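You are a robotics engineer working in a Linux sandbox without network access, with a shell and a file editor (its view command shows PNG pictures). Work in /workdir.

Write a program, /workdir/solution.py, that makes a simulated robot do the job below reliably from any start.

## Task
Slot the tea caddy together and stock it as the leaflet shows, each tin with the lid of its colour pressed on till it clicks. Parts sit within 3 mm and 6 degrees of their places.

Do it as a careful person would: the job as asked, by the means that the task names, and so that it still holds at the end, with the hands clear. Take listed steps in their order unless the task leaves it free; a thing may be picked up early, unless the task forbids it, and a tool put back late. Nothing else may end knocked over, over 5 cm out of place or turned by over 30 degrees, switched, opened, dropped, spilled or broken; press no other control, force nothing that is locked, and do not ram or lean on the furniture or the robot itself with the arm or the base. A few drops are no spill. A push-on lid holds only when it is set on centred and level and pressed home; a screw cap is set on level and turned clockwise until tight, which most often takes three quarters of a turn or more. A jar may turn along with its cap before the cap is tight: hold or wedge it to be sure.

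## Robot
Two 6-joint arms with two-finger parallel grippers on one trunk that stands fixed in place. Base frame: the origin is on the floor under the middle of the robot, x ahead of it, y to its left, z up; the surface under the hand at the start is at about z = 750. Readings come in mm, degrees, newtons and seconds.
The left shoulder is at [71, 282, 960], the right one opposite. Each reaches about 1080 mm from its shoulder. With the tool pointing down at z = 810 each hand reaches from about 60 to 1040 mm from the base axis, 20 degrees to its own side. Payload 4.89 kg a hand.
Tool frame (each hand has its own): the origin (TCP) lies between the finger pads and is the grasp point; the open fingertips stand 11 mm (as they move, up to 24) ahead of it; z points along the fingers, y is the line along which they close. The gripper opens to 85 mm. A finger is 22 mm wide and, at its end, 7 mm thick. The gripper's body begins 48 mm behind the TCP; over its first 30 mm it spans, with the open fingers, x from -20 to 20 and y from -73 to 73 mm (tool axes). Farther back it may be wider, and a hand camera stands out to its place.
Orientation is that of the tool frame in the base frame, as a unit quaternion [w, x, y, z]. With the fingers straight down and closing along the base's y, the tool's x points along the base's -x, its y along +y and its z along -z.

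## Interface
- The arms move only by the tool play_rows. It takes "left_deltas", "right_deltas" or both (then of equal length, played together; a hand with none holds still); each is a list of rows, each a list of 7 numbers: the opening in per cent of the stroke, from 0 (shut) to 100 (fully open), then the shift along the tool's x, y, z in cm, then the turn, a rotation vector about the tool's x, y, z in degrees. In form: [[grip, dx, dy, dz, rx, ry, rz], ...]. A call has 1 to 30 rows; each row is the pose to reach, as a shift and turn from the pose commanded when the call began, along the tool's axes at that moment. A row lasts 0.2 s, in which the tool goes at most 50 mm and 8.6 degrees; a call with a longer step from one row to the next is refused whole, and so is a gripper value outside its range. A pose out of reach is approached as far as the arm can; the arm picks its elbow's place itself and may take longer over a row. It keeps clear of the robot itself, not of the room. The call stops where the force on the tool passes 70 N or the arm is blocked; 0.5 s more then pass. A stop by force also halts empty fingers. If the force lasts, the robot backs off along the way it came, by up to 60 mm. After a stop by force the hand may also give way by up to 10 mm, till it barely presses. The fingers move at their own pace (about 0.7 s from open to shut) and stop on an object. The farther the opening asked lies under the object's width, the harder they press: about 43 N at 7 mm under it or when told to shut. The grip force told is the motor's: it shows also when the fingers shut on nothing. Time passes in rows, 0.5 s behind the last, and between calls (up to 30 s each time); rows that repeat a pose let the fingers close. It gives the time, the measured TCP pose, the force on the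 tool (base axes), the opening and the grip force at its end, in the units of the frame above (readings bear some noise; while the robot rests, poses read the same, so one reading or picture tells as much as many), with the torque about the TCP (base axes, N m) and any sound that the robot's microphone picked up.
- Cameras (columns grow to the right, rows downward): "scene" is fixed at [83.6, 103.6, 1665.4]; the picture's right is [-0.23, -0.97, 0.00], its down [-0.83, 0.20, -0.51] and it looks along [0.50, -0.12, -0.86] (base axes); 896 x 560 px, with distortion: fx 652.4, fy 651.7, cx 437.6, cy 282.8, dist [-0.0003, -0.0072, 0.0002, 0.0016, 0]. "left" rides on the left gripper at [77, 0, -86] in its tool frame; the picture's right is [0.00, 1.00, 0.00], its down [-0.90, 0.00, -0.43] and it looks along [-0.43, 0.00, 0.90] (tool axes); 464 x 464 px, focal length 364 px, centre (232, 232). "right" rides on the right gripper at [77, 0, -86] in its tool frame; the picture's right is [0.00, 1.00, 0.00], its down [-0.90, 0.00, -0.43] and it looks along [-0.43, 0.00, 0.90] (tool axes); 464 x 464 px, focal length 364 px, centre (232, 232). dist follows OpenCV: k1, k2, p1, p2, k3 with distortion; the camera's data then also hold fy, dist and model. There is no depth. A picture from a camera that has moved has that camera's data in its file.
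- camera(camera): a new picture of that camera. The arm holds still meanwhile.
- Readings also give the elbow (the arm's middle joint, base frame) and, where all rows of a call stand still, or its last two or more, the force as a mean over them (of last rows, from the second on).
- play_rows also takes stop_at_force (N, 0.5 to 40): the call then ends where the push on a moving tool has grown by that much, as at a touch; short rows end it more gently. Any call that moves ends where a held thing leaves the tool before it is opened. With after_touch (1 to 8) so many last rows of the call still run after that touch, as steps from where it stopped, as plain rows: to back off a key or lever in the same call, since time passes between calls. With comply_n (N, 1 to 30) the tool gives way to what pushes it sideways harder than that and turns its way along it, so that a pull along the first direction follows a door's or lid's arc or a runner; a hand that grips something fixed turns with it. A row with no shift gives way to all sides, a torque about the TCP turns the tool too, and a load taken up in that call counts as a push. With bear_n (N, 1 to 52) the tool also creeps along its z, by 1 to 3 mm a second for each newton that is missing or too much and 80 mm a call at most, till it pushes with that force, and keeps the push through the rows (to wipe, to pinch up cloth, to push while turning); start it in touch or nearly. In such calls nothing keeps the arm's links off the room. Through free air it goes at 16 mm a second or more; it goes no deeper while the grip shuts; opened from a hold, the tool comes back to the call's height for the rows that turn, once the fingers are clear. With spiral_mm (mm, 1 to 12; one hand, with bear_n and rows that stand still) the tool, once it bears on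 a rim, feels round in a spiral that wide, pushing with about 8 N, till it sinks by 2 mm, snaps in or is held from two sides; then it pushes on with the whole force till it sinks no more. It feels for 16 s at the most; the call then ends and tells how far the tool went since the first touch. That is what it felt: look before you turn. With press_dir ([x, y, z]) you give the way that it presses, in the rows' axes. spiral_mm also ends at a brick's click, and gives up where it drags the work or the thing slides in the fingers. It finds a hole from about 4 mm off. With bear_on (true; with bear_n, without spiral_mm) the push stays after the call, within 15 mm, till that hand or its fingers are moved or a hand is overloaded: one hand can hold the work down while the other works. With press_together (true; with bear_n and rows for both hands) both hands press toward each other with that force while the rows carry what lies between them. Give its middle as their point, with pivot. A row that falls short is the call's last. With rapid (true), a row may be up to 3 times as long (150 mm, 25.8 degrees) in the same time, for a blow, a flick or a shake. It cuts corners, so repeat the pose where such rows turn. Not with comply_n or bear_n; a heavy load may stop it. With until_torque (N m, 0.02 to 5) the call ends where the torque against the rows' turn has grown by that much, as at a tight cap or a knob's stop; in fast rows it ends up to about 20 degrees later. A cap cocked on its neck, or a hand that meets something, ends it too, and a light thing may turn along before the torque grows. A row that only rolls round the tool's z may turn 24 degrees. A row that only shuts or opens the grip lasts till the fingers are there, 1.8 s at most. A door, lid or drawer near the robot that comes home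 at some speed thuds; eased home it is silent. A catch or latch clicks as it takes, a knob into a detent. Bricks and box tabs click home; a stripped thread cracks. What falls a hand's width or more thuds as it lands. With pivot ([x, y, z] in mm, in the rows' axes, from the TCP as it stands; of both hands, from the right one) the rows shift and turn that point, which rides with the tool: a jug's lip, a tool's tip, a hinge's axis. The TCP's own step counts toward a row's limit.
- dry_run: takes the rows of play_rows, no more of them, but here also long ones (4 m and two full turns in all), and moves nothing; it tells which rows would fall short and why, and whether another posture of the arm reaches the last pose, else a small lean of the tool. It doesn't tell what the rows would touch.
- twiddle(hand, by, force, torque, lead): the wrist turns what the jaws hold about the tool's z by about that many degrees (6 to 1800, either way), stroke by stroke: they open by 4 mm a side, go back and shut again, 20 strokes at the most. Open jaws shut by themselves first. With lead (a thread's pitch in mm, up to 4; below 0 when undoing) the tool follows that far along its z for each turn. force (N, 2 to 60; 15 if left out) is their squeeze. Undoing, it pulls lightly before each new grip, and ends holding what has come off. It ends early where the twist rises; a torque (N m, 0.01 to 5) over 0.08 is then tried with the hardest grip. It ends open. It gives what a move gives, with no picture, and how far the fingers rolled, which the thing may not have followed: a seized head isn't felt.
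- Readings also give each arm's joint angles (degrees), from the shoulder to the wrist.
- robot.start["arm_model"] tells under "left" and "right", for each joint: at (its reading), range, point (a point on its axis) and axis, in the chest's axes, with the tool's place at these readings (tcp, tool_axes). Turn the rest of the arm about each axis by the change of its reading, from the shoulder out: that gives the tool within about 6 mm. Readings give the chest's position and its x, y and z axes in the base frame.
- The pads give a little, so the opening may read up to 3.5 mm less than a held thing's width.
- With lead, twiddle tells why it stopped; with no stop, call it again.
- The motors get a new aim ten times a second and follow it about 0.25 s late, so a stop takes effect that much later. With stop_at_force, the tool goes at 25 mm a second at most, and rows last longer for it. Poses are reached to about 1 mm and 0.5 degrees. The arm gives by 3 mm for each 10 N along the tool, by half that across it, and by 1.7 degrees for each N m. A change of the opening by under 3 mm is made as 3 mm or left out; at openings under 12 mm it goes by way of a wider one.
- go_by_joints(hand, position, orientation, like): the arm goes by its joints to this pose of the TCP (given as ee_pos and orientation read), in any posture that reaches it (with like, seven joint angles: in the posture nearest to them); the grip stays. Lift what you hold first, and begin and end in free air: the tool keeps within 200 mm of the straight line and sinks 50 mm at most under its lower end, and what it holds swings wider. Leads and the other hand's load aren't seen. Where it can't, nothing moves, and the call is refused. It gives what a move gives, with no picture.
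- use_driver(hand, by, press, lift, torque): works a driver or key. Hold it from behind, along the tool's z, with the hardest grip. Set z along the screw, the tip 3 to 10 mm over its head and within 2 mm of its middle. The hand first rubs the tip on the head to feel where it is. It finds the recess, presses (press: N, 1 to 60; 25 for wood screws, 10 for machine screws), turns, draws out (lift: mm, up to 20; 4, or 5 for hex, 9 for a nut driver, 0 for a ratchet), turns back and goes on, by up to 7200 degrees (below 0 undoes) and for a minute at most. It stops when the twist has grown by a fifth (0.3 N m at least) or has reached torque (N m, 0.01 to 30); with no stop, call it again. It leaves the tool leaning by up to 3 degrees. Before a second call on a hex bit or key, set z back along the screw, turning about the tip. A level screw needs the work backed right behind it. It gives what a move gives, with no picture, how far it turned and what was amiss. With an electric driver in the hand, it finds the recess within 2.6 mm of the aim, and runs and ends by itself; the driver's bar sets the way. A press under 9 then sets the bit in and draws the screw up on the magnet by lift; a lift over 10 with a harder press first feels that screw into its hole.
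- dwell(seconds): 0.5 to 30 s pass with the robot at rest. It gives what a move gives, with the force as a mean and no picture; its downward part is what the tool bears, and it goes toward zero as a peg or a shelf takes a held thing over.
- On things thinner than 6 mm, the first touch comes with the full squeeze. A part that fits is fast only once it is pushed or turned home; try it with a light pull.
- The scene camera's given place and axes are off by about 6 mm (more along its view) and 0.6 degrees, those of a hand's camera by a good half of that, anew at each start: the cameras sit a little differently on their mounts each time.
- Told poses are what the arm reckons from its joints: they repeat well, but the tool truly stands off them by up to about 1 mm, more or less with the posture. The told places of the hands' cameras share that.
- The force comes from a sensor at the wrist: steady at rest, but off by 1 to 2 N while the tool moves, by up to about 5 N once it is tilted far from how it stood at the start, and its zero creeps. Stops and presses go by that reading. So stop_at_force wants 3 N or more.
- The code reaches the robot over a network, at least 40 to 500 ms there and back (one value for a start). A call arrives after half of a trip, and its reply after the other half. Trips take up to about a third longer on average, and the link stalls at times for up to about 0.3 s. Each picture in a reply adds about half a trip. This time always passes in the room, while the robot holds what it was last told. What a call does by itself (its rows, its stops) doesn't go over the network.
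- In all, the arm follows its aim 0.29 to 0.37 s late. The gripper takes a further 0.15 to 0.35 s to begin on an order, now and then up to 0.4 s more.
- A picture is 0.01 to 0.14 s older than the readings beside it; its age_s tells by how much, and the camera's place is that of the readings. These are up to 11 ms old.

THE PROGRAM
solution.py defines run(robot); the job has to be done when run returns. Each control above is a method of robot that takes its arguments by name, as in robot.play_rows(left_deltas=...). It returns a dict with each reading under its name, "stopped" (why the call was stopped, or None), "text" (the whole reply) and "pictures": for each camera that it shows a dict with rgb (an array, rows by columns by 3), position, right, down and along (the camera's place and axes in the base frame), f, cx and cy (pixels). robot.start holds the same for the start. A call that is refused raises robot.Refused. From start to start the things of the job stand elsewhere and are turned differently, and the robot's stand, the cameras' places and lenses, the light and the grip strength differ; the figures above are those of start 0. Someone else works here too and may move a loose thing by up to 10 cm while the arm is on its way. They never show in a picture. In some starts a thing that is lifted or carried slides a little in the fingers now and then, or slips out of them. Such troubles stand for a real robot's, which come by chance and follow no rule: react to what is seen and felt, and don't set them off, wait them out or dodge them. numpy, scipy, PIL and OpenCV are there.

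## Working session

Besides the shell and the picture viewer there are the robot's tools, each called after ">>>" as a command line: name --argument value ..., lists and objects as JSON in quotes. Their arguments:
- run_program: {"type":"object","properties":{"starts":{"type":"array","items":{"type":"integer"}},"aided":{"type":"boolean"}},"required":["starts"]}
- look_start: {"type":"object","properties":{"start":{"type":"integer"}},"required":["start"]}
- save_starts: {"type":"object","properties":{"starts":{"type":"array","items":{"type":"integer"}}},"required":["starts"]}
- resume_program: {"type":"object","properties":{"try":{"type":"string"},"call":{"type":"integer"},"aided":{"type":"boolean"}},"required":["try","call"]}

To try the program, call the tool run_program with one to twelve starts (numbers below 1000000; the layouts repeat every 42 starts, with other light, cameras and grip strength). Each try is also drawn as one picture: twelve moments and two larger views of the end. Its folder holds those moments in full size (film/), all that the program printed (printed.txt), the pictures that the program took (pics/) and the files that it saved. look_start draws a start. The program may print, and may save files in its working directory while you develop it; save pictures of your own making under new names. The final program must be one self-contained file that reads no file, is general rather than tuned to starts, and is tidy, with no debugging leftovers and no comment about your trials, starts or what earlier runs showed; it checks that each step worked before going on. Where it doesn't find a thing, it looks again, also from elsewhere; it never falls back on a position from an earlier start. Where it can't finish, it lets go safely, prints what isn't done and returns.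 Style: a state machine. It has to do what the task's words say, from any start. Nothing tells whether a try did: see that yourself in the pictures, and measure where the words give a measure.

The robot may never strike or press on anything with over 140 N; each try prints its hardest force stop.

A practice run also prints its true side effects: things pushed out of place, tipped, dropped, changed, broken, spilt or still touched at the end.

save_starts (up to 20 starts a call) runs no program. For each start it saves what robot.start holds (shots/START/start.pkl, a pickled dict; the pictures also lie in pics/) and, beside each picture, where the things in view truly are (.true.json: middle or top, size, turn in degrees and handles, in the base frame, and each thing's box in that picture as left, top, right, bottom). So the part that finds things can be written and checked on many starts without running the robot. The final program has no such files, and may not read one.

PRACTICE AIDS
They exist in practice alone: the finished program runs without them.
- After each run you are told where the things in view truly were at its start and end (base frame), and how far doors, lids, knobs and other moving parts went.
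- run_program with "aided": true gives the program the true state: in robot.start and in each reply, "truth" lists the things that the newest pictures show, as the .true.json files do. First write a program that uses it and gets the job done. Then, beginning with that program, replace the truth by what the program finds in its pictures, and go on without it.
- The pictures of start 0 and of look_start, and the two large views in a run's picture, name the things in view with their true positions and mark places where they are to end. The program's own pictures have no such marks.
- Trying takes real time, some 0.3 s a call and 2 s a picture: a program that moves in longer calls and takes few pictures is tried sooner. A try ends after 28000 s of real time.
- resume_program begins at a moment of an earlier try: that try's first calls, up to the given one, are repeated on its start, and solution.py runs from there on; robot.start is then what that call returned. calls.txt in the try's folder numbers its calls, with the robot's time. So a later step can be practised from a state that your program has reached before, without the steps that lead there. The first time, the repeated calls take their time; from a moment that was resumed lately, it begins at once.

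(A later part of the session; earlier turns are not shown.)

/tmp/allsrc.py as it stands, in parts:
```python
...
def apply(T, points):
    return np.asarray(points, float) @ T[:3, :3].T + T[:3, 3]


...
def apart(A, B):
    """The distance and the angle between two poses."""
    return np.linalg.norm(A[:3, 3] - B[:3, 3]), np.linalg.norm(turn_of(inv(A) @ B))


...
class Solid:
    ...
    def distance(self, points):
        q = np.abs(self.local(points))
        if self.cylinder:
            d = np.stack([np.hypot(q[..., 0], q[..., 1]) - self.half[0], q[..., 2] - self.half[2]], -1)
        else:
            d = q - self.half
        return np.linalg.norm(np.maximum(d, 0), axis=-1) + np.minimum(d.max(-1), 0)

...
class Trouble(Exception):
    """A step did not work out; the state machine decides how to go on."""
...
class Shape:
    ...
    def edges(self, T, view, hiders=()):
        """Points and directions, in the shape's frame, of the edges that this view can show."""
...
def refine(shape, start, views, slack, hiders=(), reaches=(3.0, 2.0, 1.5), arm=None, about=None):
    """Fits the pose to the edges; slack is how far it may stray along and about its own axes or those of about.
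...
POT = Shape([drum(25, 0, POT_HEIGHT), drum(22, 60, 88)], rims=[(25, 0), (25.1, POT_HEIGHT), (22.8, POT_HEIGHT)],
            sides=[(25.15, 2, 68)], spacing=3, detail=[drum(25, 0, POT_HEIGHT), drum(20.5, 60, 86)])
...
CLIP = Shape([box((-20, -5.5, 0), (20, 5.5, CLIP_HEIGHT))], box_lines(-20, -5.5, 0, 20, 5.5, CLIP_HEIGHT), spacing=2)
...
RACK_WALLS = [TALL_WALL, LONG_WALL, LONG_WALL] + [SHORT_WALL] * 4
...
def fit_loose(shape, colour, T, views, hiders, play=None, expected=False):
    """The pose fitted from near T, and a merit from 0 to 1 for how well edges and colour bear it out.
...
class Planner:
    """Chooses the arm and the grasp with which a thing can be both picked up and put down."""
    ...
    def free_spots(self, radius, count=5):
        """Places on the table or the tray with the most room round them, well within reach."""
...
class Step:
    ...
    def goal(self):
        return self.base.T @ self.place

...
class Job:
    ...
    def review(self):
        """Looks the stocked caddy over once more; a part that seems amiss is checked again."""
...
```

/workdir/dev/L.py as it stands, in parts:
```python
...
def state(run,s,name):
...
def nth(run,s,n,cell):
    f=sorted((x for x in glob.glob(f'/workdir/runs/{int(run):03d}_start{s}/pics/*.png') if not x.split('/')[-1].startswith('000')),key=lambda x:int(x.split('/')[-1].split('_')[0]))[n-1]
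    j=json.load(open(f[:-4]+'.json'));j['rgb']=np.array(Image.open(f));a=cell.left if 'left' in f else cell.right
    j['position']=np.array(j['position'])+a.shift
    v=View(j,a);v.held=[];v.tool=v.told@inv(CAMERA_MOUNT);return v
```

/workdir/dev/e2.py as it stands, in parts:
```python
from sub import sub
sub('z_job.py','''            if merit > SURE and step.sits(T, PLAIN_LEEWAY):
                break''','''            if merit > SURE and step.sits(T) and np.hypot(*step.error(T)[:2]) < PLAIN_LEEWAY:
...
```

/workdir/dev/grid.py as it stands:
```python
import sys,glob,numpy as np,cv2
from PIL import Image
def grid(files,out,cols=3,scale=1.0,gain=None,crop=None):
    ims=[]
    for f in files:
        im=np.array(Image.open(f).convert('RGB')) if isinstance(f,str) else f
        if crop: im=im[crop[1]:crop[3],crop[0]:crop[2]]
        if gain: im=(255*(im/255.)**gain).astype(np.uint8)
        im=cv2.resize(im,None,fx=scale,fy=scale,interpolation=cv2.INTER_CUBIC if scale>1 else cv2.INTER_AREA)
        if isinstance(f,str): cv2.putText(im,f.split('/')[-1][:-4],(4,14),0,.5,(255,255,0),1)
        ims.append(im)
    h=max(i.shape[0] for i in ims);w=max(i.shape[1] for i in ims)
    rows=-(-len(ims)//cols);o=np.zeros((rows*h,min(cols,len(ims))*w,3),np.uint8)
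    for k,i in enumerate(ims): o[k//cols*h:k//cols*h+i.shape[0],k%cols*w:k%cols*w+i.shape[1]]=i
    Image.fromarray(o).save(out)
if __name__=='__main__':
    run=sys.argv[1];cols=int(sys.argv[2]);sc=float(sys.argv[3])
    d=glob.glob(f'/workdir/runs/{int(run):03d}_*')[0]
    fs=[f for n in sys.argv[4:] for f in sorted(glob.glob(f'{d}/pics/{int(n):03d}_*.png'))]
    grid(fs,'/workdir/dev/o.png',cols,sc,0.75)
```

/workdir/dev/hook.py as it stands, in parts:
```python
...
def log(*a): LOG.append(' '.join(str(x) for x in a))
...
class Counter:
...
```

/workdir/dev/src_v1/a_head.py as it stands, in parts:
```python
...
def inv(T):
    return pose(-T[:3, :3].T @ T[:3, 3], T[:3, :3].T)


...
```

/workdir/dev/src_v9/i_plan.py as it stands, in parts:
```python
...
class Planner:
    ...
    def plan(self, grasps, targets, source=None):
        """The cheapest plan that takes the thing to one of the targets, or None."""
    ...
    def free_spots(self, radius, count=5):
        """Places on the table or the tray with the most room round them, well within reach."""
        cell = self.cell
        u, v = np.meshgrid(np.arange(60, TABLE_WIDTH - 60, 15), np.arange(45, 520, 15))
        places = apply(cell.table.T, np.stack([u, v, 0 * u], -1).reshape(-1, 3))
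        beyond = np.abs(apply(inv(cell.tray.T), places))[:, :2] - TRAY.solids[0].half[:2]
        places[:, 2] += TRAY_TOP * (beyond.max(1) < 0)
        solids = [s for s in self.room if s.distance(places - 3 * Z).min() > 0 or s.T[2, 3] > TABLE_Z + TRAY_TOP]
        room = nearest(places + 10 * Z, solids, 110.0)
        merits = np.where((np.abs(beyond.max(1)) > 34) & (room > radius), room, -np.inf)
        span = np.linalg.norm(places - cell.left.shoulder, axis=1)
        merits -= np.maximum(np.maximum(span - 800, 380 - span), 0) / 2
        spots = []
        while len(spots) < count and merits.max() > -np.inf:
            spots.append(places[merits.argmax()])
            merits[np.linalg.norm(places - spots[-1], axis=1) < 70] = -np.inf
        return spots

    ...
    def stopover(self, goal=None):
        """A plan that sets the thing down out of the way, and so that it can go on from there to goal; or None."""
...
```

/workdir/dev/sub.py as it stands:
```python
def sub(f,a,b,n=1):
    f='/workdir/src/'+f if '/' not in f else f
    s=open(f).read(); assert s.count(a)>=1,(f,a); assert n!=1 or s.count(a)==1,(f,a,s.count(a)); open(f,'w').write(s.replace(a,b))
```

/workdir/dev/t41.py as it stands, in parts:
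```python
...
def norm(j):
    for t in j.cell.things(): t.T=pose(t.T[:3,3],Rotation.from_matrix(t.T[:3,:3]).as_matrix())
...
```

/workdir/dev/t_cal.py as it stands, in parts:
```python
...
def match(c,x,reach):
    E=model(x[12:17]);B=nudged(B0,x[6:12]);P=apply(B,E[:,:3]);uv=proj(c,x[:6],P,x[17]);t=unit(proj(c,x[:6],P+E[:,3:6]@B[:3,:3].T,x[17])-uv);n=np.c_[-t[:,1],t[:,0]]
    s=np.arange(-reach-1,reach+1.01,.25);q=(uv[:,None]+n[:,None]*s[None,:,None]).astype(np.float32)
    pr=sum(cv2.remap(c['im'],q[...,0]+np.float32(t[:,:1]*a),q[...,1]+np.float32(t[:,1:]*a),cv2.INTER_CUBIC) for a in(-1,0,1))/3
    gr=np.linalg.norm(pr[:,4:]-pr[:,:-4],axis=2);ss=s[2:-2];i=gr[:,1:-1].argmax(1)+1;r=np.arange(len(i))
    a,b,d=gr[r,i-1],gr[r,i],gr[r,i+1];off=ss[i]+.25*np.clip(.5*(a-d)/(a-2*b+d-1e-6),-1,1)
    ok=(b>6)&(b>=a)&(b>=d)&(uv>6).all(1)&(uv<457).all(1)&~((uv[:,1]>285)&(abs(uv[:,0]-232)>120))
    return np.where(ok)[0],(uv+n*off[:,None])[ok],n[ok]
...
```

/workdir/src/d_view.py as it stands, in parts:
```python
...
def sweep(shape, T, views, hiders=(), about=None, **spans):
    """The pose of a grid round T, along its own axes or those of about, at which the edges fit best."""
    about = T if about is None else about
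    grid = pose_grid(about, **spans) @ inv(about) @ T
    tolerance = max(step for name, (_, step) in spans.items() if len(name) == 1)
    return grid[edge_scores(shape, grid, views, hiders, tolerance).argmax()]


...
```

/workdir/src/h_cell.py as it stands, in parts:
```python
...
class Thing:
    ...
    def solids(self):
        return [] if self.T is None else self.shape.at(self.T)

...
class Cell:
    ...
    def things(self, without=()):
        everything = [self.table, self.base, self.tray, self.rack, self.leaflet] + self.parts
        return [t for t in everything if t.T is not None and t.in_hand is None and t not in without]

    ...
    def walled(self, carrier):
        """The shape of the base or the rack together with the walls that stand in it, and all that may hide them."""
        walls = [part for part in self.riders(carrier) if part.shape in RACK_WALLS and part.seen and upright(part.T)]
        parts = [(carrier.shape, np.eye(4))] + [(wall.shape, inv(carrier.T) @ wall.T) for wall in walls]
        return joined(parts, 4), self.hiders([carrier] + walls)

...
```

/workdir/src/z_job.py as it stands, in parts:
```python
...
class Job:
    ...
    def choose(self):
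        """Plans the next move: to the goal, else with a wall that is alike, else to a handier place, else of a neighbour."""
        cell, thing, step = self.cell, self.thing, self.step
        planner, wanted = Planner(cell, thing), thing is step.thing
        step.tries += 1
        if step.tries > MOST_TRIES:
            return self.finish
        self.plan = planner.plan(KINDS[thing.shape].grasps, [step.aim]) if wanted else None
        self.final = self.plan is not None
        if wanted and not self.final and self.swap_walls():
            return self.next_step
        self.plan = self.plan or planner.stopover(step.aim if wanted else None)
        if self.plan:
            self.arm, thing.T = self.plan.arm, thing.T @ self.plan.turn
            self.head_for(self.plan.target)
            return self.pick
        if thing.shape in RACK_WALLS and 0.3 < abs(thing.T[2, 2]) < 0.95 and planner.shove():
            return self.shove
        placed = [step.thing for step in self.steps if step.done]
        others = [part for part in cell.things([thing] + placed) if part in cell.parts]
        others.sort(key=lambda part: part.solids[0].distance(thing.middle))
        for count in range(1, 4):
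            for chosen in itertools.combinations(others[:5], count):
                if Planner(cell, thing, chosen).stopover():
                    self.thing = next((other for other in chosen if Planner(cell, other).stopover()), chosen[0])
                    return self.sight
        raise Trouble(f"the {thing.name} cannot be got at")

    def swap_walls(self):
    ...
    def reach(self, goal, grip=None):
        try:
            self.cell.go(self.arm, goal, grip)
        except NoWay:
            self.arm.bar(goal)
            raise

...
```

```bash
cd /workdir && cat > dev/slips.py <<'E'
import glob,re,collections
cnt=collections.Counter();sl=collections.Counter();starts=collections.defaultdict(list)
for f in sorted(glob.glob('runs/0[23]*_start*/log.txt')):
    run=int(f.split('/')[1][:3])
    if run<26: continue
    L=open(f).read().split('\n');cur=None;key=None
    for l in L:
        m=re.match(r'sight (.*) call',l)
        if m: cur=m.group(1).split()[-1] if 'wall' not in m.group(1) else m.group(1)
        m=re.match(r'\s+plan (\w+) (\w+) [\d.]+ lean (\d+) open ([\d.]+)',l)
        if m:
            key=(cur,m.group(4) if cur=='tin' else '');cnt[key]+=1
        if 'slipped out' in l and l.startswith('recover'):
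            sl[key]+=1;starts[key].append(f.split('/')[1])
for k in sorted(cnt): print(k,cnt[k],sl[k],starts[k])
E
python dev/slips.py; sed -n 1,80p runs/038_start179/log.txt >/dev/null; sed -n 142,336p runs/038_start179/log.txt | grep -v "fit\|slot" | cut -c1-110
```

```text
('clip', '') 376 0 []
('lid', '') 331 3 ['034_start113', '036_start147', '038_start179']
('long wall', '') 214 4 ['027_start20', '032_start87', '033_start99', '038_start179']
('pot', '') 307 10 ['026_start21', '032_start84', '032_start84', '033_start104', '035_start126', '035_start126', '036_start140', '036_start144', '036_start144', '038_start151']
('short wall', '') 464 12 ['026_start24', '027_start20', '029_start20', '034_start112', '034_start114', '034_start128', '035_start135', '036_start141', '036_start147', '036_start149', '037_start171', '038_start172']
('tall wall', '') 222 5 ['034_start113', '034_start129', '037_start151', '038_start172', '038_start173']
('tin', '58.5') 1 0 []
('tin', '59.0') 111 4 ['026_start24', '036_start140', '038_start175', '038_start178']
('tin', '63.0') 213 7 ['032_start84', '033_start103', '034_start110', '034_start110', '034_start114', '035_start137', '036_start151']
   error [0.4, 0.0, 0.0] True
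sight blue name clip call 245 pic 69 t 522 
   plan left final 5.8 lean 0 open 22.0
   feel 6 True 0.6 [-0.2, 0.2, 1.8]
   feel 25 False -3.4 [-2.5, 0.8, 22.4]
   error [1.0, 0.0, 0.1] True
sight green tin call 264 pic 73 t 570 
   plan left final 4.3 lean 0 open 63.0
   feel 6 True 0.1 [0.1, 0.6, 0.7]
   error [0.7, -0.0, 0.0] True
sight red tin call 280 pic 77 t 603 
   plan left final 10.7 lean 21 open 63.0
   feel 6 True 0.7 [-0.5, -0.1, 1.7]
   error [0.3, -0.5, 0.8] True
sight yellow tin call 296 pic 81 t 638 
   plan left final 5.8 lean 0 open 59.0
   feel 6 True 0.8 [-0.6, 0.8, 1.2]
   error [0.6, 0.0, 0.0] True
sight green lid call 312 pic 85 t 669 
   busy None
   busy 1.0
   plan left final 9.7 lean 28 open 65.6
replan green lid call 321 pic 88 t 689 
   feel 6 True 2.7 [-0.8, -0.4, 2.7]
   heard 327 snap
   feel 22 False -5.7 [-1.0, 1.5, 12.6]
   error [2.0, 0.0, 0.0] False
sight green lid call 333 pic 91 t 709 
   busy None
   busy 0.9
   plan left final 6.9 lean 1 open 65.6
   feel 6 True 1.5 [-0.3, 1.4, 1.0]
   feel 22 True 1.4 [-0.2, 1.6, 2.0]
   error [0.9, 0.0, 0.0] True
sight red lid call 352 pic 96 t 741 
   busy None
   busy 0.9
   plan left final 8.8 lean 15 open 65.6
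   feel 6 True 1.8 [-0.9, -0.1, 2.0]
   feel 22 False -6.4 [-0.3, -0.3, 10.7]
   heard 366 snap
   error [0.8, 1.3, 1.2] False
press red lid call 371 pic 101 t 778 
   feel 33 True 25.4 [-1.6, 0.9, 3.8]
   error [1.3, 0.0, 0.0] False
press red lid call 379 pic 103 t 793 
   feel 36 True 26.9 [-1.4, 0.8, 3.8]
   error [1.9, 1.9, 1.3] False
sight red lid call 387 pic 105 t 807 
   busy None
   busy 0.8
   plan left final 11.7 lean 15 open 65.6
slide red lid call 393 pic 107 t 823 
   feel 10 False 2.3 [-0.8, 0.2, 1.1]
   error [0.6, 1.9, 0.8] True
sight yellow lid call 400 pic 109 t 832 
   busy None
   busy 1.0
   plan left final 9.9 lean 15 open 65.6
   STOP 407 stopped in row 7 (left hand): the held thing left the tool; the commanded pose is now the measured
recover yellow lid call 407 pic 111 t 850 the yellow lid slipped out of the fingers
   feel 25 False -0.2 [-0.6, 1.0, 0.7]
sight yellow lid call 409 pic 111 t 855 
survey yellow lid call 411 pic 112 t 857 the yellow lid is not to be found
   find yellow lid 3 0.98 ([434.5, 438.2, 0.0], 0)
sight yellow lid call 418 pic 115 t 868 
   busy None
   busy 1.0
   plan left final 10.0 lean 15 open 65.6
   feel 6 True 1.7 [-0.7, 0.9, 1.6]
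   heard 431 snap
   feel 22 False -4.5 [-1.5, 2.7, 15.1]
   error [1.3, 0.0, 0.0] True
sight white pot call 437 pic 120 t 906 
   busy 21.3
   busy None
   plan left final 9.7 lean 28 open 61.0
   feel 6 True 0.4 [-0.4, 0.1, 2.0]
   error [0.8, 0.0, 0.0] True
sight brown pot call 455 pic 124 t 952 
   busy 17.1
   busy None
   plan left final 7.5 lean 15 open 61.0
   feel 6 True 0.2 [-0.1, 0.7, 2.5]
   error [1.1, -0.0, 0.0] True
sight blue pot call 474 pic 129 t 992 
   busy 28.1
   busy None
   plan left final 5.3 lean 0 open 61.0
   feel 6 True 0.1 [0.4, 0.9, 1.5]
   error [0.4, 0.0, 0.0] True
```

```bash
cd /workdir && cat src/c_arm.py
```

```text
# ---------------------------------------------------------------- the arms

class Trouble(Exception):
    """A step did not work out; the state machine decides how to go on."""


class NoWay(Trouble):
    """An arm cannot get to where it should."""


class Lost(Trouble):
    """A fixture has been searched for in vain."""


UPPER_ARM, FOREARM, WRIST_SIDE, WRIST_AHEAD, WRIST_TO_TCP = 425.0, 392.2, 134.0, 100.0, 242.0
REACH = (156.0, 803.0)
ROLL_LIMIT = 168.0
ARM_MARGIN = 12.0
ROW_SHIFT, ROW_TURN, CALL_ROWS = 40.0, 7.5, 30


class Arm:
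    """One arm: its kinematics, the room that it takes up, and its moves."""

    def __init__(self, robot, hand, readings):
        self.robot, self.hand, self.readings = robot, hand, readings
        self.side = 1 if hand == "left" else -1
        self.shoulder = np.add(readings["chest position"], robot.start["arm_model"][hand]["point"][0])
        self.offsets, self.shift = [], np.zeros(3)
        self.note_offset(robot.start["pictures"][hand])
        self.aim = self.tool
        self.grip = min(self.opening, STROKE)
        self.load, self.heard = None, []
        self.mount, self.grey = np.zeros(6), None
        self.calibrated, self.parked, self.barred = False, False, []

    @property
    def reading(self):
        w, x, y, z = self.readings[self.hand + "_orientation"]
        return pose(self.readings[self.hand + "_ee_pos"], Rotation.from_quat([x, y, z, w]).as_matrix())

    @property
    def tool(self):
        """The measured pose, in the frame in which the cameras' pictures are read."""
        return shifted(self.reading, np.median(self.offsets, 0) + self.shift)

    def note_offset(self, picture):
        self.offsets.append(picture["position"] - apply(self.reading, CAMERA_MOUNT[:3, 3]))

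    @property
    def opening(self):
        return self.readings[self.hand + "_opening"]

    @property
    def force(self):
        return np.array(self.readings[self.hand + "_force"])

    def posture(self, poses):
        """For tool poses: how far within reach they are, the swing and roll angles, and balls that fill the links."""
        poses = np.asarray(poses).reshape(-1, 4, 4)
        x, z = poses[:, :3, 0], poses[:, :3, 2]
        wrist = poses[:, :3, 3] - WRIST_TO_TCP * z - self.shoulder
        radius = np.hypot(wrist[:, 0], wrist[:, 1])
        swing = np.arctan2(wrist[:, 1], wrist[:, 0]) + self.side * np.arcsin(np.minimum(WRIST_SIDE / radius, 1))
        out = np.stack([np.cos(swing), np.sin(swing), 0 * swing], -1)
        left = np.cross(Z, out)
        ahead = unit(np.cross(z, left))
        roll = np.degrees(np.arctan2((x * np.cross(z, ahead)).sum(1), -(x * ahead).sum(1)))
        outward = self.side * left
        second = wrist - WRIST_AHEAD * ahead
        first = second + WRIST_SIDE * outward
        span = np.linalg.norm(first, axis=1)
        along = np.clip((UPPER_ARM ** 2 - FOREARM ** 2 + span ** 2) / (2 * span), -UPPER_ARM, UPPER_ARM)
        elbow = unit(first) * along[:, None] + np.cross(unit(first), left) * np.sqrt(UPPER_ARM ** 2 - along ** 2)[:, None]
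        reachable = ((span > REACH[0]) & (span < REACH[1]) & (np.abs(roll) < ROLL_LIMIT) & (radius > WRIST_SIDE + 45)
                     & (np.abs((z * left).sum(1)) < 0.9) & (np.abs(swing) < np.radians(160)))
        balls = [(0 * elbow, 70)] + [(elbow * s - 138 * outward, 68 if s in (0, 1) else 52) for s in np.linspace(0, 1, 7)]
        balls += [(elbow + (first - elbow) * s, 65) for s in np.linspace(0, 1, 10)]
        balls += [(first + 25 * outward, 52), (first - 50 * outward, 44), (second - 25 * ahead, 50), (second, 50),
                  (wrist - 25 * z, 50), (wrist, 50), (wrist + 60 * z, 44)]
        centres = np.stack([centre for centre, _ in balls], 1) + self.shoulder
        for barred in self.barred:
            reachable &= np.linalg.norm(centres - barred, axis=2).max(1) > 25
        within = np.where(reachable, np.minimum(span - REACH[0], REACH[1] - span), 0)
        return within, np.degrees(swing), roll, centres, np.array([r for _, r in balls], float)

    def solids(self, T=None):
        """The room that this arm takes up, now or at T, as the other arm has to mind it."""
        T = self.aim if T is None else T
        _, _, _, centres, radii = self.posture(T)
        balls = [drum(r, -r, r).moved(pose(c)) for c, r in zip(centres[0], radii)]
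        return balls + [box((-60, -80, -160), (100, 80, 30)).moved(T)]

    def perches(self):
        """Poses in which the arm may wait, the usual one first."""
        for height, bearing, radius in itertools.product((1120, 1250), (40, 25, 10, 0, -15, -30, 65, 90), (300, 380)):
            way = turn(Z * self.side * bearing) @ X
            yield pose(self.shoulder * (1, 1, 0) + radius * way + height * Z, hand_down(heading(way)))

    def keeps_off(self, T, solids, margin=0.0):
        """Whether at T both the links and the hand have room to spare."""
        return self.arm_clearance(T, solids)[0] > margin and self.hand_clearance(T, self.swept(), solids)[0] > 22

    def arm_clearance(self, poses, solids):
        """For each pose, the room to spare round the links; far below zero where it is out of reach."""
        poses = np.asarray(poses).reshape(-1, 4, 4)
        within, _, _, centres, radii = self.posture(poses)
        spare = (nearest(centres[:, 3:], solids, 130.0) - radii[3:]).min(1)
        marks = np.array([[0, 0, 0], [0, 45, -60], [0, -45, -60], [70, 0, -97], [-25, 0, -100], [0, 0, -150]], float)
        hand = marks @ poses[:, :3, :3].transpose(0, 2, 1) + poses[:, None, :3, 3]
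        hand = np.concatenate([hand, centres[:, -3:]], 1)
        gaps = np.linalg.norm(hand[:, :, None] - centres[:, None, :8], axis=-1) - radii[:8] - 40
        return np.where(within > 0, np.min([spare, gaps.min((1, 2)), within + ARM_MARGIN / 2], 0) - ARM_MARGIN, -1000.0)

    @staticmethod
    def hand_clearance(poses, points, solids):
        """For each pose, the least distance of these points of the tool frame from the solids."""
        poses = np.asarray(poses).reshape(-1, 4, 4)
        parts = [poses[i:i + 12] for i in range(0, len(poses), 12)]
        return np.concatenate([nearest(points @ p[:, :3, :3].transpose(0, 2, 1) + p[:, None, :3, 3], solids, 30.0).min(1)
                               for p in parts])

    def leg(self, A, B, step=ROW_SHIFT):
        """Poses from A to B, a row apart. The hand swings round the way that the wrist's range allows."""
        _, swing, roll, _, _ = self.posture([A, B])
        _, _, z, w = Rotation.from_matrix(B[:3, :3] @ A[:3, :3].T).as_quat()
        expected = swing[1] - swing[0] + roll[1] - roll[0]
        yaw = expected + wrap(2 * np.degrees(np.arctan2(z, w)) - expected)
        rest = turn_of(A[:3, :3].T @ turn(-Z * yaw) @ B[:3, :3])
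        way = B[:3, 3] - A[:3, 3]
        rate = np.linalg.norm(Z * yaw + A[:3, :3] @ rest)
        count = int(np.ceil(max(np.linalg.norm(way) / step, rate / ROW_TURN, 1)))
        return [pose(A[:3, 3] + s * way, turn(Z * yaw * s) @ A[:3, :3] @ turn(rest * s))
                for s in np.linspace(0, 1, count + 1)[1:]]

    def swept(self):
        """Points of the hand and of what it holds, in the tool frame."""
        points = hand_points(round(self.opening))
        if self.load is not None:
            points = np.vstack([points, apply(self.load.in_hand, self.load.shape.skin)])
        return points

    def route(self, goal, solids, start=None, points=None):
        """Poses to pass on a free way to goal, or None."""
        start = self.aim if start is None else start
        points = self.swept() if points is None else points
        ends = np.array([start, goal])
        need_hand = np.minimum(self.hand_clearance(ends, points, solids) - 0.5, 18.0)
        need_arm = min(self.arm_clearance(ends, solids).min() - 1, 0.0)
        if self.arm_clearance(goal, solids)[0] < -ARM_MARGIN / 2:
            return None

        def free(A, B):
            path = np.array([A] + self.leg(A, B, 12.0))
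            if np.abs(np.diff(self.posture(path)[2])).max() > 90:
                return False
            if A is start and need_arm < -100:
                path = path[np.argmax(self.posture(path)[0] > 0):]
            if self.arm_clearance(path, solids).min() < max(need_arm, -100):
                return False
            away = np.linalg.norm(path[:, None, :3, 3] - ends[:, :3, 3], axis=-1)
            need = np.minimum((need_hand + 0.15 * np.maximum(away - 70, 0)).min(1), 18.0)
            return (self.hand_clearance(path, points, solids) >= need).all()

        def exits(T, height):
            rise = max(height - T[2, 3], 0.0)
            inward = unit((self.shoulder - T[:3, 3]) * (1, 1, 0))
            for way in (Z, Z + 0.35 * inward, T[:3, 2] / min(T[2, 2], -0.5), Z + inward, Z - 0.5 * inward):
                yield shifted(T, rise * way)

        if free(start, goal):
            return [goal]
        for height in (900.0, 960.0, 1030.0, 1110.0):
            up = next((T for T in exits(start, height) if free(start, T)), None)
            over = next((T for T in exits(goal, height) if free(T, goal)), None)
            if up is None or over is None:
                continue
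            if free(up, over):
                return [up, over, goal]
            for bearing, radius in itertools.product((30, 55, 5), (520, 380)):
                middle = self.shoulder + turn(-Z * self.side * bearing) @ (radius * X)
                middle[2] = height + 40
                first, second = pose(middle, up[:3, :3]), pose(middle, over[:3, :3])
                if free(up, first) and free(first, second) and free(second, over):
                    return [up, first, second, over, goal]
        return None

    def play(self, poses, grip=None, **options):
        """One call of rows through these poses. Returns why it stopped, or None."""
        self.grip = self.grip if grip is None else min(grip, STROKE)
        steps = [inv(self.aim) @ T for T in poses]
        rows = [[100 * self.grip / STROKE, *map(float, D[:3, 3] / 10), *map(float, turn_of(D))] for D in steps]
        reply = self.robot.play_rows(**{self.hand + "_deltas": rows}, **options)
        self.readings.update(reply)
        self.heard += re.findall(r"heard: (.*)", reply["text"])
        stopped, tool = reply["stopped"], self.tool
        if stopped and "row's line" in stopped:
            line = [between(A, B, s) for A, B in zip([self.aim] + poses, poses) for s in np.linspace(0, 1, 21)]
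            self.aim = min(line, key=lambda T: sum(apart(T, tool)))
        else:
            self.aim = tool if stopped else poses[-1]
        return stopped

    def heard_click(self):
        return any("snap" in sound or "click" in sound for sound in self.heard)

    def settle(self):
        """In free air the arm stands where it was sent; if it does not, go on from where it is."""
        gap, angle = apart(self.aim, self.tool)
        if gap > 1.6 or angle > 0.8:
            self.play([self.aim] * 2)
            gap, angle = apart(self.aim, self.tool)
            if gap > 1.6 or angle > 0.8:
                self.aim = self.tool

    def move(self, *goals, grip=None, step=ROW_SHIFT):
        """Goes through the poses in free air, easing into each."""
        for _ in range(2):
            path = []
            for A, B in zip((self.aim,) + goals, goals):
                if max(apart(A, B)) > 0.05 or B is goals[-1]:
                    leg = self.leg(A, B, step)
                    path += leg[:-1] + [between(([A] + leg)[-2], B, 0.7), B]
            while path:
                count = min(len(path), CALL_ROWS)
                while np.abs(np.cumsum([apart(A, B)[1] for A, B in zip([self.aim] + path, path[:count])]))[-1] > 170:
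                    count -= 1
                stopped = self.play(path[:count], grip)
                path = path[count:]
                self.check_load()
                if stopped:
                    raise Trouble(f"the {self.hand} arm {stopped}")
            self.settle()
            if apart(self.aim, goals[-1])[0] < 0.01:
                return
            goals = goals[-1:]
        if apart(self.tool, goals[-1])[0] > 3:
            self.fall_short(goals[-1])

    def bar(self, goal):
        """Notes a posture that the arm has turned out not to get to, so that the next plan does not count on it."""
        self.barred.append(self.posture(goal)[3][0])

    def fall_short(self, goal):
        self.bar(goal)
        self.aim = self.tool
        raise NoWay(f"the {self.hand} arm fell short of its goal")

    def holds(self, width, slack=0.0):
        """Whether the fingers have stopped on something of about that width, which may lie askew between them."""
        return width - min(6.0, 0.6 * width) < self.opening < width + 3 + 1.5 * slack

    def check_load(self):
        if self.load is not None and not self.holds(self.load.width):
            raise Trouble(f"the {self.load.name} slipped out of the fingers")

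        self.play([self.aim], opening)

    def feel(self, *goals, force, step):
        """Goes through the poses until the push has grown by force. Returns whether it touched."""
        path, stopped = [T for A, B in zip((self.aim,) + goals, goals) for T in self.leg(A, B, step)], None
        while path and not stopped:
            stopped, path = self.play(path[:CALL_ROWS], stop_at_force=force), path[CALL_ROWS:]
            self.check_load()
        if "robot's body" in (stopped or "") or not stopped and apart(self.aim, self.tool)[0] > 4 + np.linalg.norm(self.force) / 2:
            self.fall_short(goals[-1])
        return bool(stopped)

    def grope(self, radius):
        """Bears down lightly and feels round in a spiral until what is held sinks in."""
        down = self.aim[:3, :3].T @ -Z
        self.play([self.aim] * 2, bear_n=10, spiral_mm=radius, press_dir=[float(v) for v in down])
        self.aim = self.tool
        self.check_load()

    def picture(self):
        picture = self.robot.camera(camera=self.hand)["pictures"][self.hand]
        self.note_offset(picture)
        view = View({**picture, "position": picture["position"] + self.shift}, self)
        if apart(self.aim, view.tool)[0] < 1.6:
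            self.aim = between(self.aim, view.tool, 0.3)
        return view
```

```bash
cd /workdir/dev && ls ../runs/038_start178/ | grep state | sed -n 1,200p | tr '\n' ' ' | cut -c1-2500; cat > t1.py <<'E'
from L import *
j=state(38,178,'203_choose') if glob.glob('/workdir/runs/038_start178/state_203_choose*') else state(38,178,'20[1-9]_choose')
c=j.cell
print(j.thing.name, c.table.T)
for t in c.things(): print(t.name, apply(inv(c.table.T), t.middle))
p=Planner(c,j.thing)
for s in p.free_spots(42,8): print(apply(inv(c.table.T),s))
j=state(38,178,'29[3-9]_choose');print(apply(inv(c.table.T), j.thing.middle))
E
python t1.py
```

```text
state_034_find_stock.pkl state_049_sight.pkl state_053_choose.pkl state_058_carry.pkl state_060_carry.pkl state_071_check.pkl state_073_sight.pkl state_075_choose.pkl state_080_carry.pkl state_090_check.pkl state_092_sight.pkl state_094_choose.pkl state_099_carry.pkl state_109_check.pkl state_111_sight.pkl state_113_choose.pkl state_118_carry.pkl state_128_check.pkl state_130_sight.pkl state_132_choose.pkl state_137_carry.pkl state_145_check.pkl state_147_sight.pkl state_149_choose.pkl state_149_sight.pkl state_151_choose.pkl state_156_carry.pkl state_163_check.pkl state_165_sight.pkl state_167_choose.pkl state_172_carry.pkl state_180_check.pkl state_182_sight.pkl state_184_choose.pkl state_189_carry.pkl state_197_check.pkl state_199_sight.pkl state_201_choose.pkl state_201_sight.pkl state_203_choose.pkl state_208_carry.pkl state_215_check.pkl state_217_sight.pkl state_219_choose.pkl state_226_carry.pkl state_235_check.pkl state_240_sight.pkl state_243_choose.pkl state_248_carry.pkl state_256_check.pkl state_258_sight.pkl state_261_choose.pkl state_267_carry.pkl state_275_check.pkl state_277_sight.pkl state_279_choose.pkl state_284_carry.pkl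 state_291_check.pkl state_293_sight.pkl state_295_choose.pkl state_300_recover.pkl state_301_sight.pkl state_310_find_stock.pkl state_326_find_stock.pkl state_354_find_stock.pkl state_370_find_stock.pkl state_398_find_stock.pkl state_414_find_stock.pkl state_442_find_stock.pkl state_458_find_stock.pkl state_486_find_stock.pkl state_486_finish.pkl 
red tin [[  0.71   0.71   0.   224.42]
 [ -0.71   0.71   0.   127.45]
 [  0.     0.     1.   748.89]
 [  0.     0.     0.     1.  ]]
table [347.5 600.  -20. ]
base [183.27 153.47  10.33]
tray [488.86 189.04   3.  ]
rack [197.09 380.46  11.  ]
leaflet [299.61 619.8  136.57]
tall wall [183.38 221.58  72.71]
long wall [183.3  153.53  42.33]
long wall [183.26  85.53  42.44]
short wall [285.3  153.45  37.22]
short wall [217.3  153.49  37.29]
short wall [149.3  153.54  37.36]
short wall [ 81.3  153.59  37.44]
green lid [500.13 132.19  13.  ]
red lid [404.3  129.45  13.  ]
yellow lid [369.23 199.47  13.  ]
green tin [489.4  214.25  38.  ]
red tin [532.27 455.17  32.  ]
yellow tin [620.05  28.91  36.43]
white pot [566.46 252.28  41.01]
brown pot [477.62 344.89  40.35]
blue pot [652.19 204.37  34.99]
white name clip [601.5  448.92  10.5 ]
brown name clip [372.35 392.31  10.48]
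blue name clip [651.79 116.57  10.49]
[ 60. 510.   0.]
[405. 285.   6.]
[225. 495.   0.]
[135. 510.   0.]
[375. 465.   0.]
[300. 495.   0.]
[450. 435.   0.]
[525. 420.   0.]
[ 60.53 509.73  32.  ]
```

```bash
cd /workdir && cat > dev/clips.py <<'E'
import glob,re,collections,numpy as np
rows=[]
for f in sorted(glob.glob('runs/0[23]*_start*/log.txt')):
    run=int(f.split('/')[1][:3])
    if run<33: continue
    L=open(f).read().split('\n');cur=None;chk={};rev={};inrev=False;lean={}
    for i,l in enumerate(L):
        m=re.match(r'sight (.*) call',l)
        if m: cur=m.group(1)
        m=re.match(r'\s+plan (\w+) final [\d.]+ lean (\d+)',l)
        if m: lean[cur]=(m.group(1)[0],int(m.group(2)))
        if l.startswith('review'): inrev=True
        m=re.match(r'\s+error \[([\d.]+).*True',l)
        if m and not inrev: chk[cur]=float(m.group(1))
        m=re.match(r'\s+fit (.*) 2 ',l)
        if m and inrev and m.group(1) not in rev:
            k=re.match(r'\s+fit_level 2 [\d.]+ \[([\d.]+)',L[i-1])
            if k: rev[m.group(1)]=float(k.group(1))
    for n in rev:
        if n in chk: rows.append((f.split('/')[1],n,chk[n],rev[n],lean.get(n)))
for kind in('clip','lid','pot'):
    R=[r for r in rows if r[1].endswith(kind)]
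    a=np.array([r[2:4] for r in R]);print(kind,len(R),np.percentile(a,[50,90,99,100],axis=0).T.round(1).tolist())
    for r in R:
        if r[3]>=1.9: print('  ',r)
E
python dev/clips.py; cat dev/tr.py; tail -5 dev/truth.txt
```

```text
clip 202 [[0.6, 1.1, 1.6, 1.7], [0.6, 1.1, 2.0, 2.8]]
   ('034_start112', 'brown name clip', 1.6, 2.0, ('l', 0))
   ('035_start135', 'white name clip', 1.6, 2.1, ('l', 0))
   ('038_start179', 'white name clip', 1.4, 2.8, ('l', 28))
lid 201 [[0.9, 1.5, 1.7, 2.2], [0.9, 1.4, 2.3, 2.4]]
   ('033_start98', 'green lid', 1.6, 2.1, ('l', 22))
   ('034_start106', 'green lid', 1.6, 2.3, ('r', 28))
   ('037_start146', 'red lid', 2.2, 2.4, ('l', 16))
   ('037_start146', 'yellow lid', 1.7, 2.3, ('l', 16))
pot 201 [[0.6, 1.1, 1.6, 1.6], [0.6, 1.1, 1.6, 1.9]]
   ('033_start100', 'brown pot', 1.5, 1.9, ('r', 28))
from L import *
NAMES=['green lid','red lid','yellow lid','white pot','white name clip','brown pot','brown name clip','blue pot']
PL=np.array([(-68,34),(0,34),(68,34),(-68,-34),(-68,-68),(0,-34),(0,-68),(68,-34)],float)
W=np.array([(102,0),(34,0),(-34,0),(-102,0),(0,-68),(0,0),(0,68)],float)
def truths():
    for l in open('/workdir/dev/truth.txt'):
        f=l.split();run,s=int(f[0]),int(f[1]);p=np.array([np.nan if x=='x' else float(x) for x in f[2:]]).reshape(-1,2)
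        w=p[:7];c=w.mean(0);zw=(w-c)@(1,1j);a=np.angle((zw*np.conj(W@(1,1j))).sum())
        e=((p[7:]-c)@(1,1j))*np.exp(-1j*a)-PL@(1,1j)
        yield run,s,np.c_[e.real,e.imag]
if __name__=='__main__':
    A=[];M=[]
    for run,s,e in truths():
        j=state(run,s,'*_review');m=[]
        for n in NAMES:
            st=next(x for x in j.steps if x.thing.name==n);m.append((inv(st.goal)@st.thing.T)[:2,3] @ st.place[:2,:2].T)
            m[-1]=(inv(j.cell.base.T)@st.thing.T)[:2,3]-st.place[:2,3]
        A.append(e);M.append(m)
        print(s,'true',np.hypot(*e.T).round(1),'meas err',np.hypot(*(np.array(m)-e).T).round(1))
    A=np.array(A);M=np.array(M)
    print('true mean',np.nanmean(A,0).T,'sd',np.nanstd(A,0).T,sep='\n');print('meas-true mean',np.nanmean(M-A,0).T,'sd',np.nanstd(M-A,0).T,sep='\n')
37 157 516 68 465 113 414 158 363 203 395 84 440 135 485 187 411 206 462 160 514 115 367 155 345 129 418 110 395 84 468 65
37 168 512 24 468 76 425 129 382 181 394 59 447 102 499 146 430 177 473 124 517 71 377 133 351 111 420 80 394 60 464 28
37 169 591 -7 543 41 494 88 445 135 471 15 518 64 566 113 494 136 543 89 591 42 446 88 422 63 494 38 471 15 544 -8
37 170 520 143 472 191 424 239 376 287 400 166 448 215 496 263 424 287 472 239 521 191 375 238 352 215 424 190 399 167 472 142
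37 171 562 8 508 49 454 90 400 131 440 15 481 69 522 124 448 138 502 96 556 56 406 83 385 57 460 43 439 16 515 1
```

```bash
cd /workdir/dev && cat > t1.py <<'E'
from L import *
import os
fs=sorted(glob.glob('/workdir/runs/038_start179/state_*_check.pkl'))+glob.glob('/workdir/runs/038_start179/state_*review.pkl')
log=open('/workdir/runs/038_start179/log.txt').read()
j=state(38,179,'490_review');c=j.cell
st=next(s for s in j.steps if s.thing.name=='white name clip')
for n in range(63,138):
    v=nth(38,179,n,c)
    T=st.goal.copy()
    p,w=CLIP.edges(T,v,[s for t in c.parts if t.shape in RACK_WALLS for s in t.solids][:0])
    if len(p)<40 or np.linalg.norm(v.eye-T[:3,3])>330: continue
    try:
        B,sup=refine(c.walled(c.base)[0],c.base.T,[v],(1,1,0,0,0,.4),[],(4,2.5,1.5))
        G=B@st.place
        F,m=fit_loose(CLIP,'white',G,[v],[s for t in c.parts if t.shape in RACK_WALLS for s in t.solids],(10,.6,.5))
        print(n,round(sup,2),(inv(c.base.T)@B)[:2,3],round(m,2),(inv(G)@F)[:3,3], round(np.linalg.norm(v.eye-T[:3,3])))
    except Exception as e: print(n,e)
E
python t1.py
```

```text
63 0.57 [ 1.28 -0.91] 0.26 [-0.64  1.29  0.  ] 198
64 0.86 [ 1.48 -0.91] 0.94 [ 1.48 -0.39  0.  ] 224
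65 0.55 [ 0.9  -0.55] 1.0 [ 1.74 -0.05 -0.  ] 223
68 0.69 [ 1.71 -0.5 ] 0.88 [-0.82 -0.27  0.  ] 172
69 0.88 [ 1.33 -0.55] 0.97 [ 1.3  -0.31  0.  ] 238
72 0.55 [1.35 0.2 ] 0.99 [ 1.19 -0.4  -0.  ] 269
73 0.78 [ 0.88 -0.27] 1.0 [ 1.27 -0.54  0.  ] 269
76 0.49 [ 0.75 -0.33] 0.0 [ 0.03  0.2  -0.  ] 271
77 0.79 [ 0.95 -0.36] 0.71 [ 1.72 -0.89  0.  ] 286
81 0.68 [ 0.8  -0.06] 0.92 [ 1.22 -0.42 -0.  ] 242
90 0.71 [ 0.71 -0.75] 0.7 [-0.35 -0.37 -0.  ] 212
91 0.71 [ 1.01 -0.35] 0.74 [ 1.75 -0.46 -0.  ] 263
92 0.73 [ 0.89 -0.65] 0.78 [ 1.74 -0.47 -0.  ] 264
95 0.69 [ 0.76 -0.45] 0.94 [ 0.43 -0.45 -0.  ] 236
96 0.66 [ 0.81 -0.06] 0.82 [ 2.05 -0.68  0.  ] 284
100 0.72 [ 0.57 -0.37] 0.93 [ 1.84 -0.38 -0.  ] 263
101 0.68 [0.57 0.09] 0.98 [ 1.98 -0.64  0.  ] 293
102 0.7 [ 0.41 -0.36] 0.89 [ 1.9  -0.36 -0.  ] 263
103 0.7 [0.29 0.12] 0.99 [ 2.26 -0.51 -0.  ] 294
104 0.7 [ 0.2 -0.2] 0.87 [ 1.96 -0.39 -0.  ] 262
105 0.68 [0.54 0.  ] 0.96 [ 2.21 -0.55 -0.  ] 294
106 0.69 [ 0.4  -0.15] 1.0 [ 2.27 -0.54 -0.  ] 295
108 0.67 [ 0.   -0.23] 0.82 [ 0.87 -0.53 -0.  ] 243
109 0.69 [ 0.45 -0.19] 0.82 [ 2.33 -0.78 -0.  ] 292
120 0.74 [-0.09  0.13] 0.54 [ 2.34 -0.54 -0.  ] 317
123 0.56 [-0.02 -0.36] 0.67 [ 0.45 -0.31 -0.  ] 193
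124 0.7 [ 0.25 -0.6 ] 0.62 [-1.98 -0.46 -0.  ] 235
127 0.54 [ 0.08 -0.03] 0.99 [ 2.28 -0.33 -0.  ] 232
128 0.74 [ 0.1  -0.43] 0.99 [ 2.62 -0.39 -0.  ] 258
129 0.69 [0.42 0.15] 0.6 [ 1.55 -0.51 -0.  ] 262
132 0.52 [-0.16  0.01] 0.76 [ 1.93 -0.29 -0.  ] 285
133 0.65 [-0.04  0.01] 0.97 [ 2.11 -0.44 -0.  ] 307
134 0.71 [-0.06 -0.43] 0.98 [ 2.72 -0.36 -0.  ] 294
135 0.69 [-0.   -0.29] 0.43 [ 0.7  -0.78 -0.  ] 294
136 0.7 [ 0.01 -0.74] 0.7 [-2.83 -0.35  0.  ] 226
137 0.66 [ 0.38 -0.71] 0.27 [ 0.6  -0.55  0.  ] 223
```

```bash
cd /workdir/dev && cp -r ../src src_v10 && cat > e.py <<'E'
from sub import sub
sub('i_plan.py','''        """Places on the table or the tray with the most room round them, well within reach."""''','''        """Places on the table or the tray with the most room round them, well within reach and away from the table's edges."""''')
sub('i_plan.py','''        merits -= np.maximum(np.maximum(span - 800, 380 - span), 0) / 2
''','''        merits -= np.maximum(np.maximum(span - 800, 380 - span), 0) / 2 + np.maximum(200 - np.minimum(u, v).ravel(), 0)
''')
sub('z_job.py','''        placed = [step.thing for step in self.steps if step.done]
        others = [part for part in cell.things([thing] + placed) if part in cell.parts]
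        others.sort(key=lambda part: part.solids[0].distance(thing.middle))
        for count in range(1, 4):
            for chosen in itertools.combinations(others[:5], count):
                if Planner(cell, thing, chosen).stopover():
                    self.thing = next((other for other in chosen if Planner(cell, other).stopover()), chosen[0])
                    return self.sight
        raise Trouble(f"the {thing.name} cannot be got at")
''','''        return self.make_room

    def make_room(self):
        """Turns to a neighbour that keeps the hand from the thing: a loose part, or a pot that stands in the caddy already."""
        cell, thing = self.cell, self.thing
        fixed = [step.thing for step in self.steps if step.done and step.thing.shape is not POT]
        others = [part for part in cell.things([thing] + fixed) if part in cell.parts]
        others.sort(key=lambda part: part.solids[0].distance(thing.middle))
        for count in range(1, 4):
            for chosen in itertools.combinations(others[:5], count):
                if Planner(cell, thing, chosen).stopover():
                    self.thing = next((other for other in chosen if Planner(cell, other).stopover()), chosen[0])
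                    for step in self.steps:
                        step.done &= step.thing is not self.thing
                    return self.sight
        raise Trouble(f"the {thing.name} cannot be got at")
''')
E
python e.py && cat > t1.py <<'E'
from L import *
j=state(38,178,'203_choose');c=j.cell
for s in Planner(c,j.thing).free_spots(42): print(apply(inv(c.table.T),s))
j=state(38,179,'500_choose');c=j.cell
t=time.time();s=j.choose();print(s.__name__);s=s();print(s.__name__,j.thing.name,time.time()-t,[x.thing.name for x in j.steps if not x.done])
s=j.choose();print(s.__name__,j.final,j.plan.cost,apply(inv(c.table.T),j.plan.target[:3,3]))
j.thing.T=j.plan.target;j.thing=j.step.thing
s=j.choose();print(s.__name__,j.final,j.plan.cost)
E
python t1.py
```

```text
[405. 285.   6.]
[225. 495.   0.]
[375. 465.   0.]
[300. 495.   0.]
[450. 435.   0.]
make_room
sight white pot 6.262266159057617 ['white name clip', 'white pot']
pick False 5.143357772741304 [405. 210.   6.]
pick True 5.019967974582916
```

```bash
cd /workdir && sed -n 19,140p runs/038_start174/log.txt | grep -v "fit_level\|fit_held" | cut -c1-150
```

```text
   find white name clip 21 0.6 ([433.7, 35.4, 6.0], 0)
   find white name clip 22 0.53 ([433.8, 35.4, 6.0], 0)
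   find brown name clip 22 0.8 ([440.8, 356.7, -0.0], 0)
   find blue name clip 22 0.79 ([537.7, 278.9, 6.0], 0)
survey None call 49 pic 23 t 121 None
   find green tin 33 0.68 ([480.0, 200.8, 6.0], 0)
   find green tin 34 0.65 ([480.0, 200.9, 6.0], 0)
   find green tin 35 0.66 ([480.1, 200.9, 6.0], 0)
   find green tin 36 0.66 ([480.0, 200.9, 6.0], 0)
   find white name clip 36 0.57 ([433.8, 35.3, 6.0], 0)
   find white name clip 37 0.56 ([433.8, 35.4, 6.0], 0)
   find white name clip 38 0.48 ([433.7, 35.3, 6.0], 0)
   find white name clip 39 0.49 ([433.8, 35.3, 6.0], 0)
   balance right [0.938 1.004 1.058]
   calibrate right [0.8, -1.1, -3.2, 0.1, 0.1, -0.1] [-0.2, -0.3, 0.5]
sight short wall call 106 pic 47 t 322 
   fit short wall 1 0.81 [0.6, 0.2]
   fit short wall 2 0.85 [0.2, 0.1]
   plan left final 4.5 lean 0 open 16.0
   fit short wall 3 0.76 [0.3, 0.2]
   feel 6 True 0.2 [-0.5, -0.1, 0.1]
   feel 18 True 0.2 [-0.5, -0.2, 1.3]
   fit short wall 1 0.86 [1.0, 0.1]
   error [0.0, 0.0, 0.0] True
sight short wall call 129 pic 52 t 378 
   fit short wall 1 0.8 [0.3, 0.4]
   fit short wall 2 0.84 [0.1, 0.2]
   plan left final 4.6 lean 0 open 16.0
   fit short wall 3 0.77 [0.4, 0.7]
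   feel 6 True 0.3 [-0.9, 0.1, -0.1]
   feel 18 True 0.2 [-1.7, 0.1, 1.0]
   fit short wall 1 0.87 [0.7, 0.5]
   error [0.0, -0.0, 0.0] True
sight short wall call 151 pic 57 t 423 
   fit short wall 1 0.78 [0.3, 0.4]
   fit short wall 2 0.8 [0.1, 0.3]
   plan left final 4.6 lean 0 open 16.0
   fit short wall 3 0.78 [0.6, 0.5]
   feel 8 True 13.0 [-0.4, -0.1, 0.1]
   feel 7 True 9.7 [-0.8, 0.3, 1.1]
   STOP 168 stopped in row 2 (left hand): it sank and bears again, or is held from two sides; the commanded pose is now the measured one []
   feel 6 True -0.2 [0.0, -0.1, 1.4]
   feel 18 True -0.3 [0.1, 0.3, 1.1]
   fit short wall 1 0.85 [0.5, 0.2]
   error [0.0, 0.0, 0.0] True
sight short wall call 174 pic 62 t 475 
   fit short wall 1 0.76 [0.6, 0.3]
   fit short wall 2 0.84 [0.1, 0.2]
   plan left final 4.6 lean 0 open 16.0
   fit short wall 3 0.72 [0.2, 0.5]
   feel 6 True -0.4 [-0.9, -0.6, 0.7]
   feel 18 True -0.5 [-0.9, 0.8, 0.6]
   fit short wall 1 0.89 [0.7, 0.3]
   error [0.0, 0.0, 0.0] True
sight long wall call 196 pic 67 t 520 
   fit long wall 1 0.92 [0.4, 0.4]
   plan left final 8.1 lean 0 open 16.0
   fit long wall 2 0.86 [1.2, 0.9]
   feel 7 True 20.0 [-0.5, -0.2, -0.6]
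   STOP 208 None []
   feel 6 True 1.2 [-0.1, -1.0, -0.3]
   feel 22 True 1.0 [0.2, -0.3, 0.3]
   fit long wall 1 0.34 [1.5, 0.3]
   fit long wall 2 0.31 [5.2, 1.2]
survey long wall call 217 pic 72 t 582 the long wall is not to be found
   find long wall 3 0.78 ([168.6, 74.4, 19.9], 1)
sight long wall call 224 pic 75 t 595 
   follow base False [0.0, 0.0]
   relocate base [4.3, 3.2]
   fit long wall 1 0.39 [0.9, 1.1]
   fit long wall 2 0.31 [5.8, 1.1]
survey long wall call 236 pic 81 t 646 the long wall is not to be found
   find long wall 3 0.86 ([168.6, 73.3, 19.9], 1)
sight long wall call 242 pic 84 t 658 
   fit long wall 1 0.91 [0.9, 0.9]
   plan left final 4.6 lean 0 open 16.0
   fit long wall 2 0.91 [1.5, 0.8]
   feel 6 True 0.8 [-0.5, -0.6, 0.2]
   feel 22 True 0.8 [-0.3, -1.2, 0.0]
   follow base True [0.9, 0.0]
   fit long wall 1 0.91 [1.2, 0.2]
   error [0.0, 0.0, 0.0] True
sight long wall call 259 pic 88 t 692 
   fit long wall 1 0.84 [0.4, 0.3]
sight tall wall call 261 pic 89 t 696 
   fit tall wall 1 0.84 [0.6, 0.3]
   plan left STOPOVER 4.6 lean 0 open 16.0
   fit tall wall 2 0.84 [0.6, 0.2]
   feel 6 True 2.0 [-1.6, -0.7, 0.1]
   fit tall wall 1 0.75 [1.2, 0.6]
   fit tall wall 2 0.79 [0.9, 0.2]
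sight long wall call 280 pic 94 t 735 
   follow rack True [0.8, 0.0]
   fit long wall 1 0.89 [0.5, 0.4]
   plan left final 5.3 lean 0 open 16.0
   fit long wall 2 0.89 [0.9, 0.8]
   follow base True [0.8, 0.0]
   feel 6 True 1.6 [-0.4, -0.4, 1.5]
   feel 22 True 1.4 [-0.4, -0.4, 0.0]
```

```bash
cd /workdir/dev && ls ../runs/038_start174 | grep "state_2[0-4]" | tr '\n' ' '; grep -n "def sweep" -A32 ../src/d_view.py; cat > t1.py <<'E'
from L import *
j=state(38,174,'21?_check');c=j.cell
vs=[nth(38,174,n,c) for n in (71,72)]
for views in (vs[:1],vs):
  shape,hid=c.walled(c.base)
  slack=(1,1,0,0,0,.4)
  T,s=refine(shape,c.base.T,views,slack,hid,(4,2.5,1.5));print('plain',s,apart(T,c.base.T))
  for rz in ((1,.5),(4,.5),(4,1)):
    t=time.time()
    p=sweep(shape,c.base.T,views,hid,x=(7.5,1.25),y=(7.5,1.25),rz=rz);p,b=refine(shape,p,views,slack,hid,(2.5,1.5))
    print(rz,b,apart(p,c.base.T),time.time()-t)
E
python t1.py
```

```text
state_203_carry.pkl state_212_check.pkl state_224_find_stock.pkl state_224_sight.pkl state_242_find_stock.pkl state_242_sight.pkl state_244_choose.pkl state_249_carry.pkl 241:def sweep(shape, T, views, hiders=(), about=None, **spans):
242-    """The pose of a grid round T, along its own axes or those of about, at which the edges fit best."""
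243-    about = T if about is None else about
244-    grid = pose_grid(about, **spans) @ inv(about) @ T
245-    tolerance = max(step for name, (_, step) in spans.items() if len(name) == 1)
246-    return grid[edge_scores(shape, grid, views, hiders, tolerance).argmax()]
247-
248-
249-def refine(shape, start, views, slack, hiders=(), reaches=(3.0, 2.0, 1.5), arm=None, about=None):
250-    """Fits the pose to the edges; slack is how far it may stray along and about its own axes or those of about.
251-
252-    With arm, that hand's camera mount is fitted along. Returns the pose and the share of edge points borne out."""
253-    about = start if about is None else about
254-    slack = np.r_[np.maximum(slack, 1e-3), [4.0] * 3 + [0.5] * 3 if arm else []]
255-    step = np.r_[np.zeros(6), arm.mount if arm else []]
256-    support = 0.0
257-    for reach in reaches:
258-        T, matches, count = stepped(start, step, about), [], 0
259-        for view in views:
260-            points, ways = shape.edges(T, view, hiders)
261-            count += len(points)
262-            if len(points):
263-                uv, normal = project_edges(view, T, points, ways)
264-                offset, weight = view.snap(uv, normal, reach)
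265-                matches.append((view, points, uv + normal * offset[:, None], normal, weight))
266-        if count < 8:
267-            return T, 0.0
268-
269-        def misses(step):
270-            T = stepped(start, step, about)
271-            return np.concatenate([((view.project(apply(T, points), nudged(view.told, step[6:]) if arm else None) - found)
272-                                    * normal).sum(1) for view, points, found, normal, _ in matches])
273-
plain 0.3018867924528302 (np.float64(0.28973429566758124), np.float64(0.29009376345887644))
(1, 0.5) 0.6666666666666666 (np.float64(5.106285756064032), np.float64(2.3560566550434765)) 0.06743431091308594
(4, 0.5) 0.8333333333333334 (np.float64(4.31247516599258), np.float64(3.025971927514647)) 0.20248985290527344
(4, 1) 0.8333333333333334 (np.float64(4.31247516599258), np.float64(3.025971927514647)) 0.10188984870910645
plain 0.2706043956043956 (np.float64(0.2538946496724135), np.float64(0.1909989801978563))
(1, 0.5) 0.6768617021276596 (np.float64(4.292210235740076), np.float64(2.876460196738219)) 0.1210777759552002
(4, 0.5) 0.7314814814814815 (np.float64(4.492333655478383), np.float64(3.0571893332910474)) 0.2868509292602539
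(4, 1) 0.7314814814814815 (np.float64(4.492333655478383), np.float64(3.0571893332910474)) 0.20392274856567383
```

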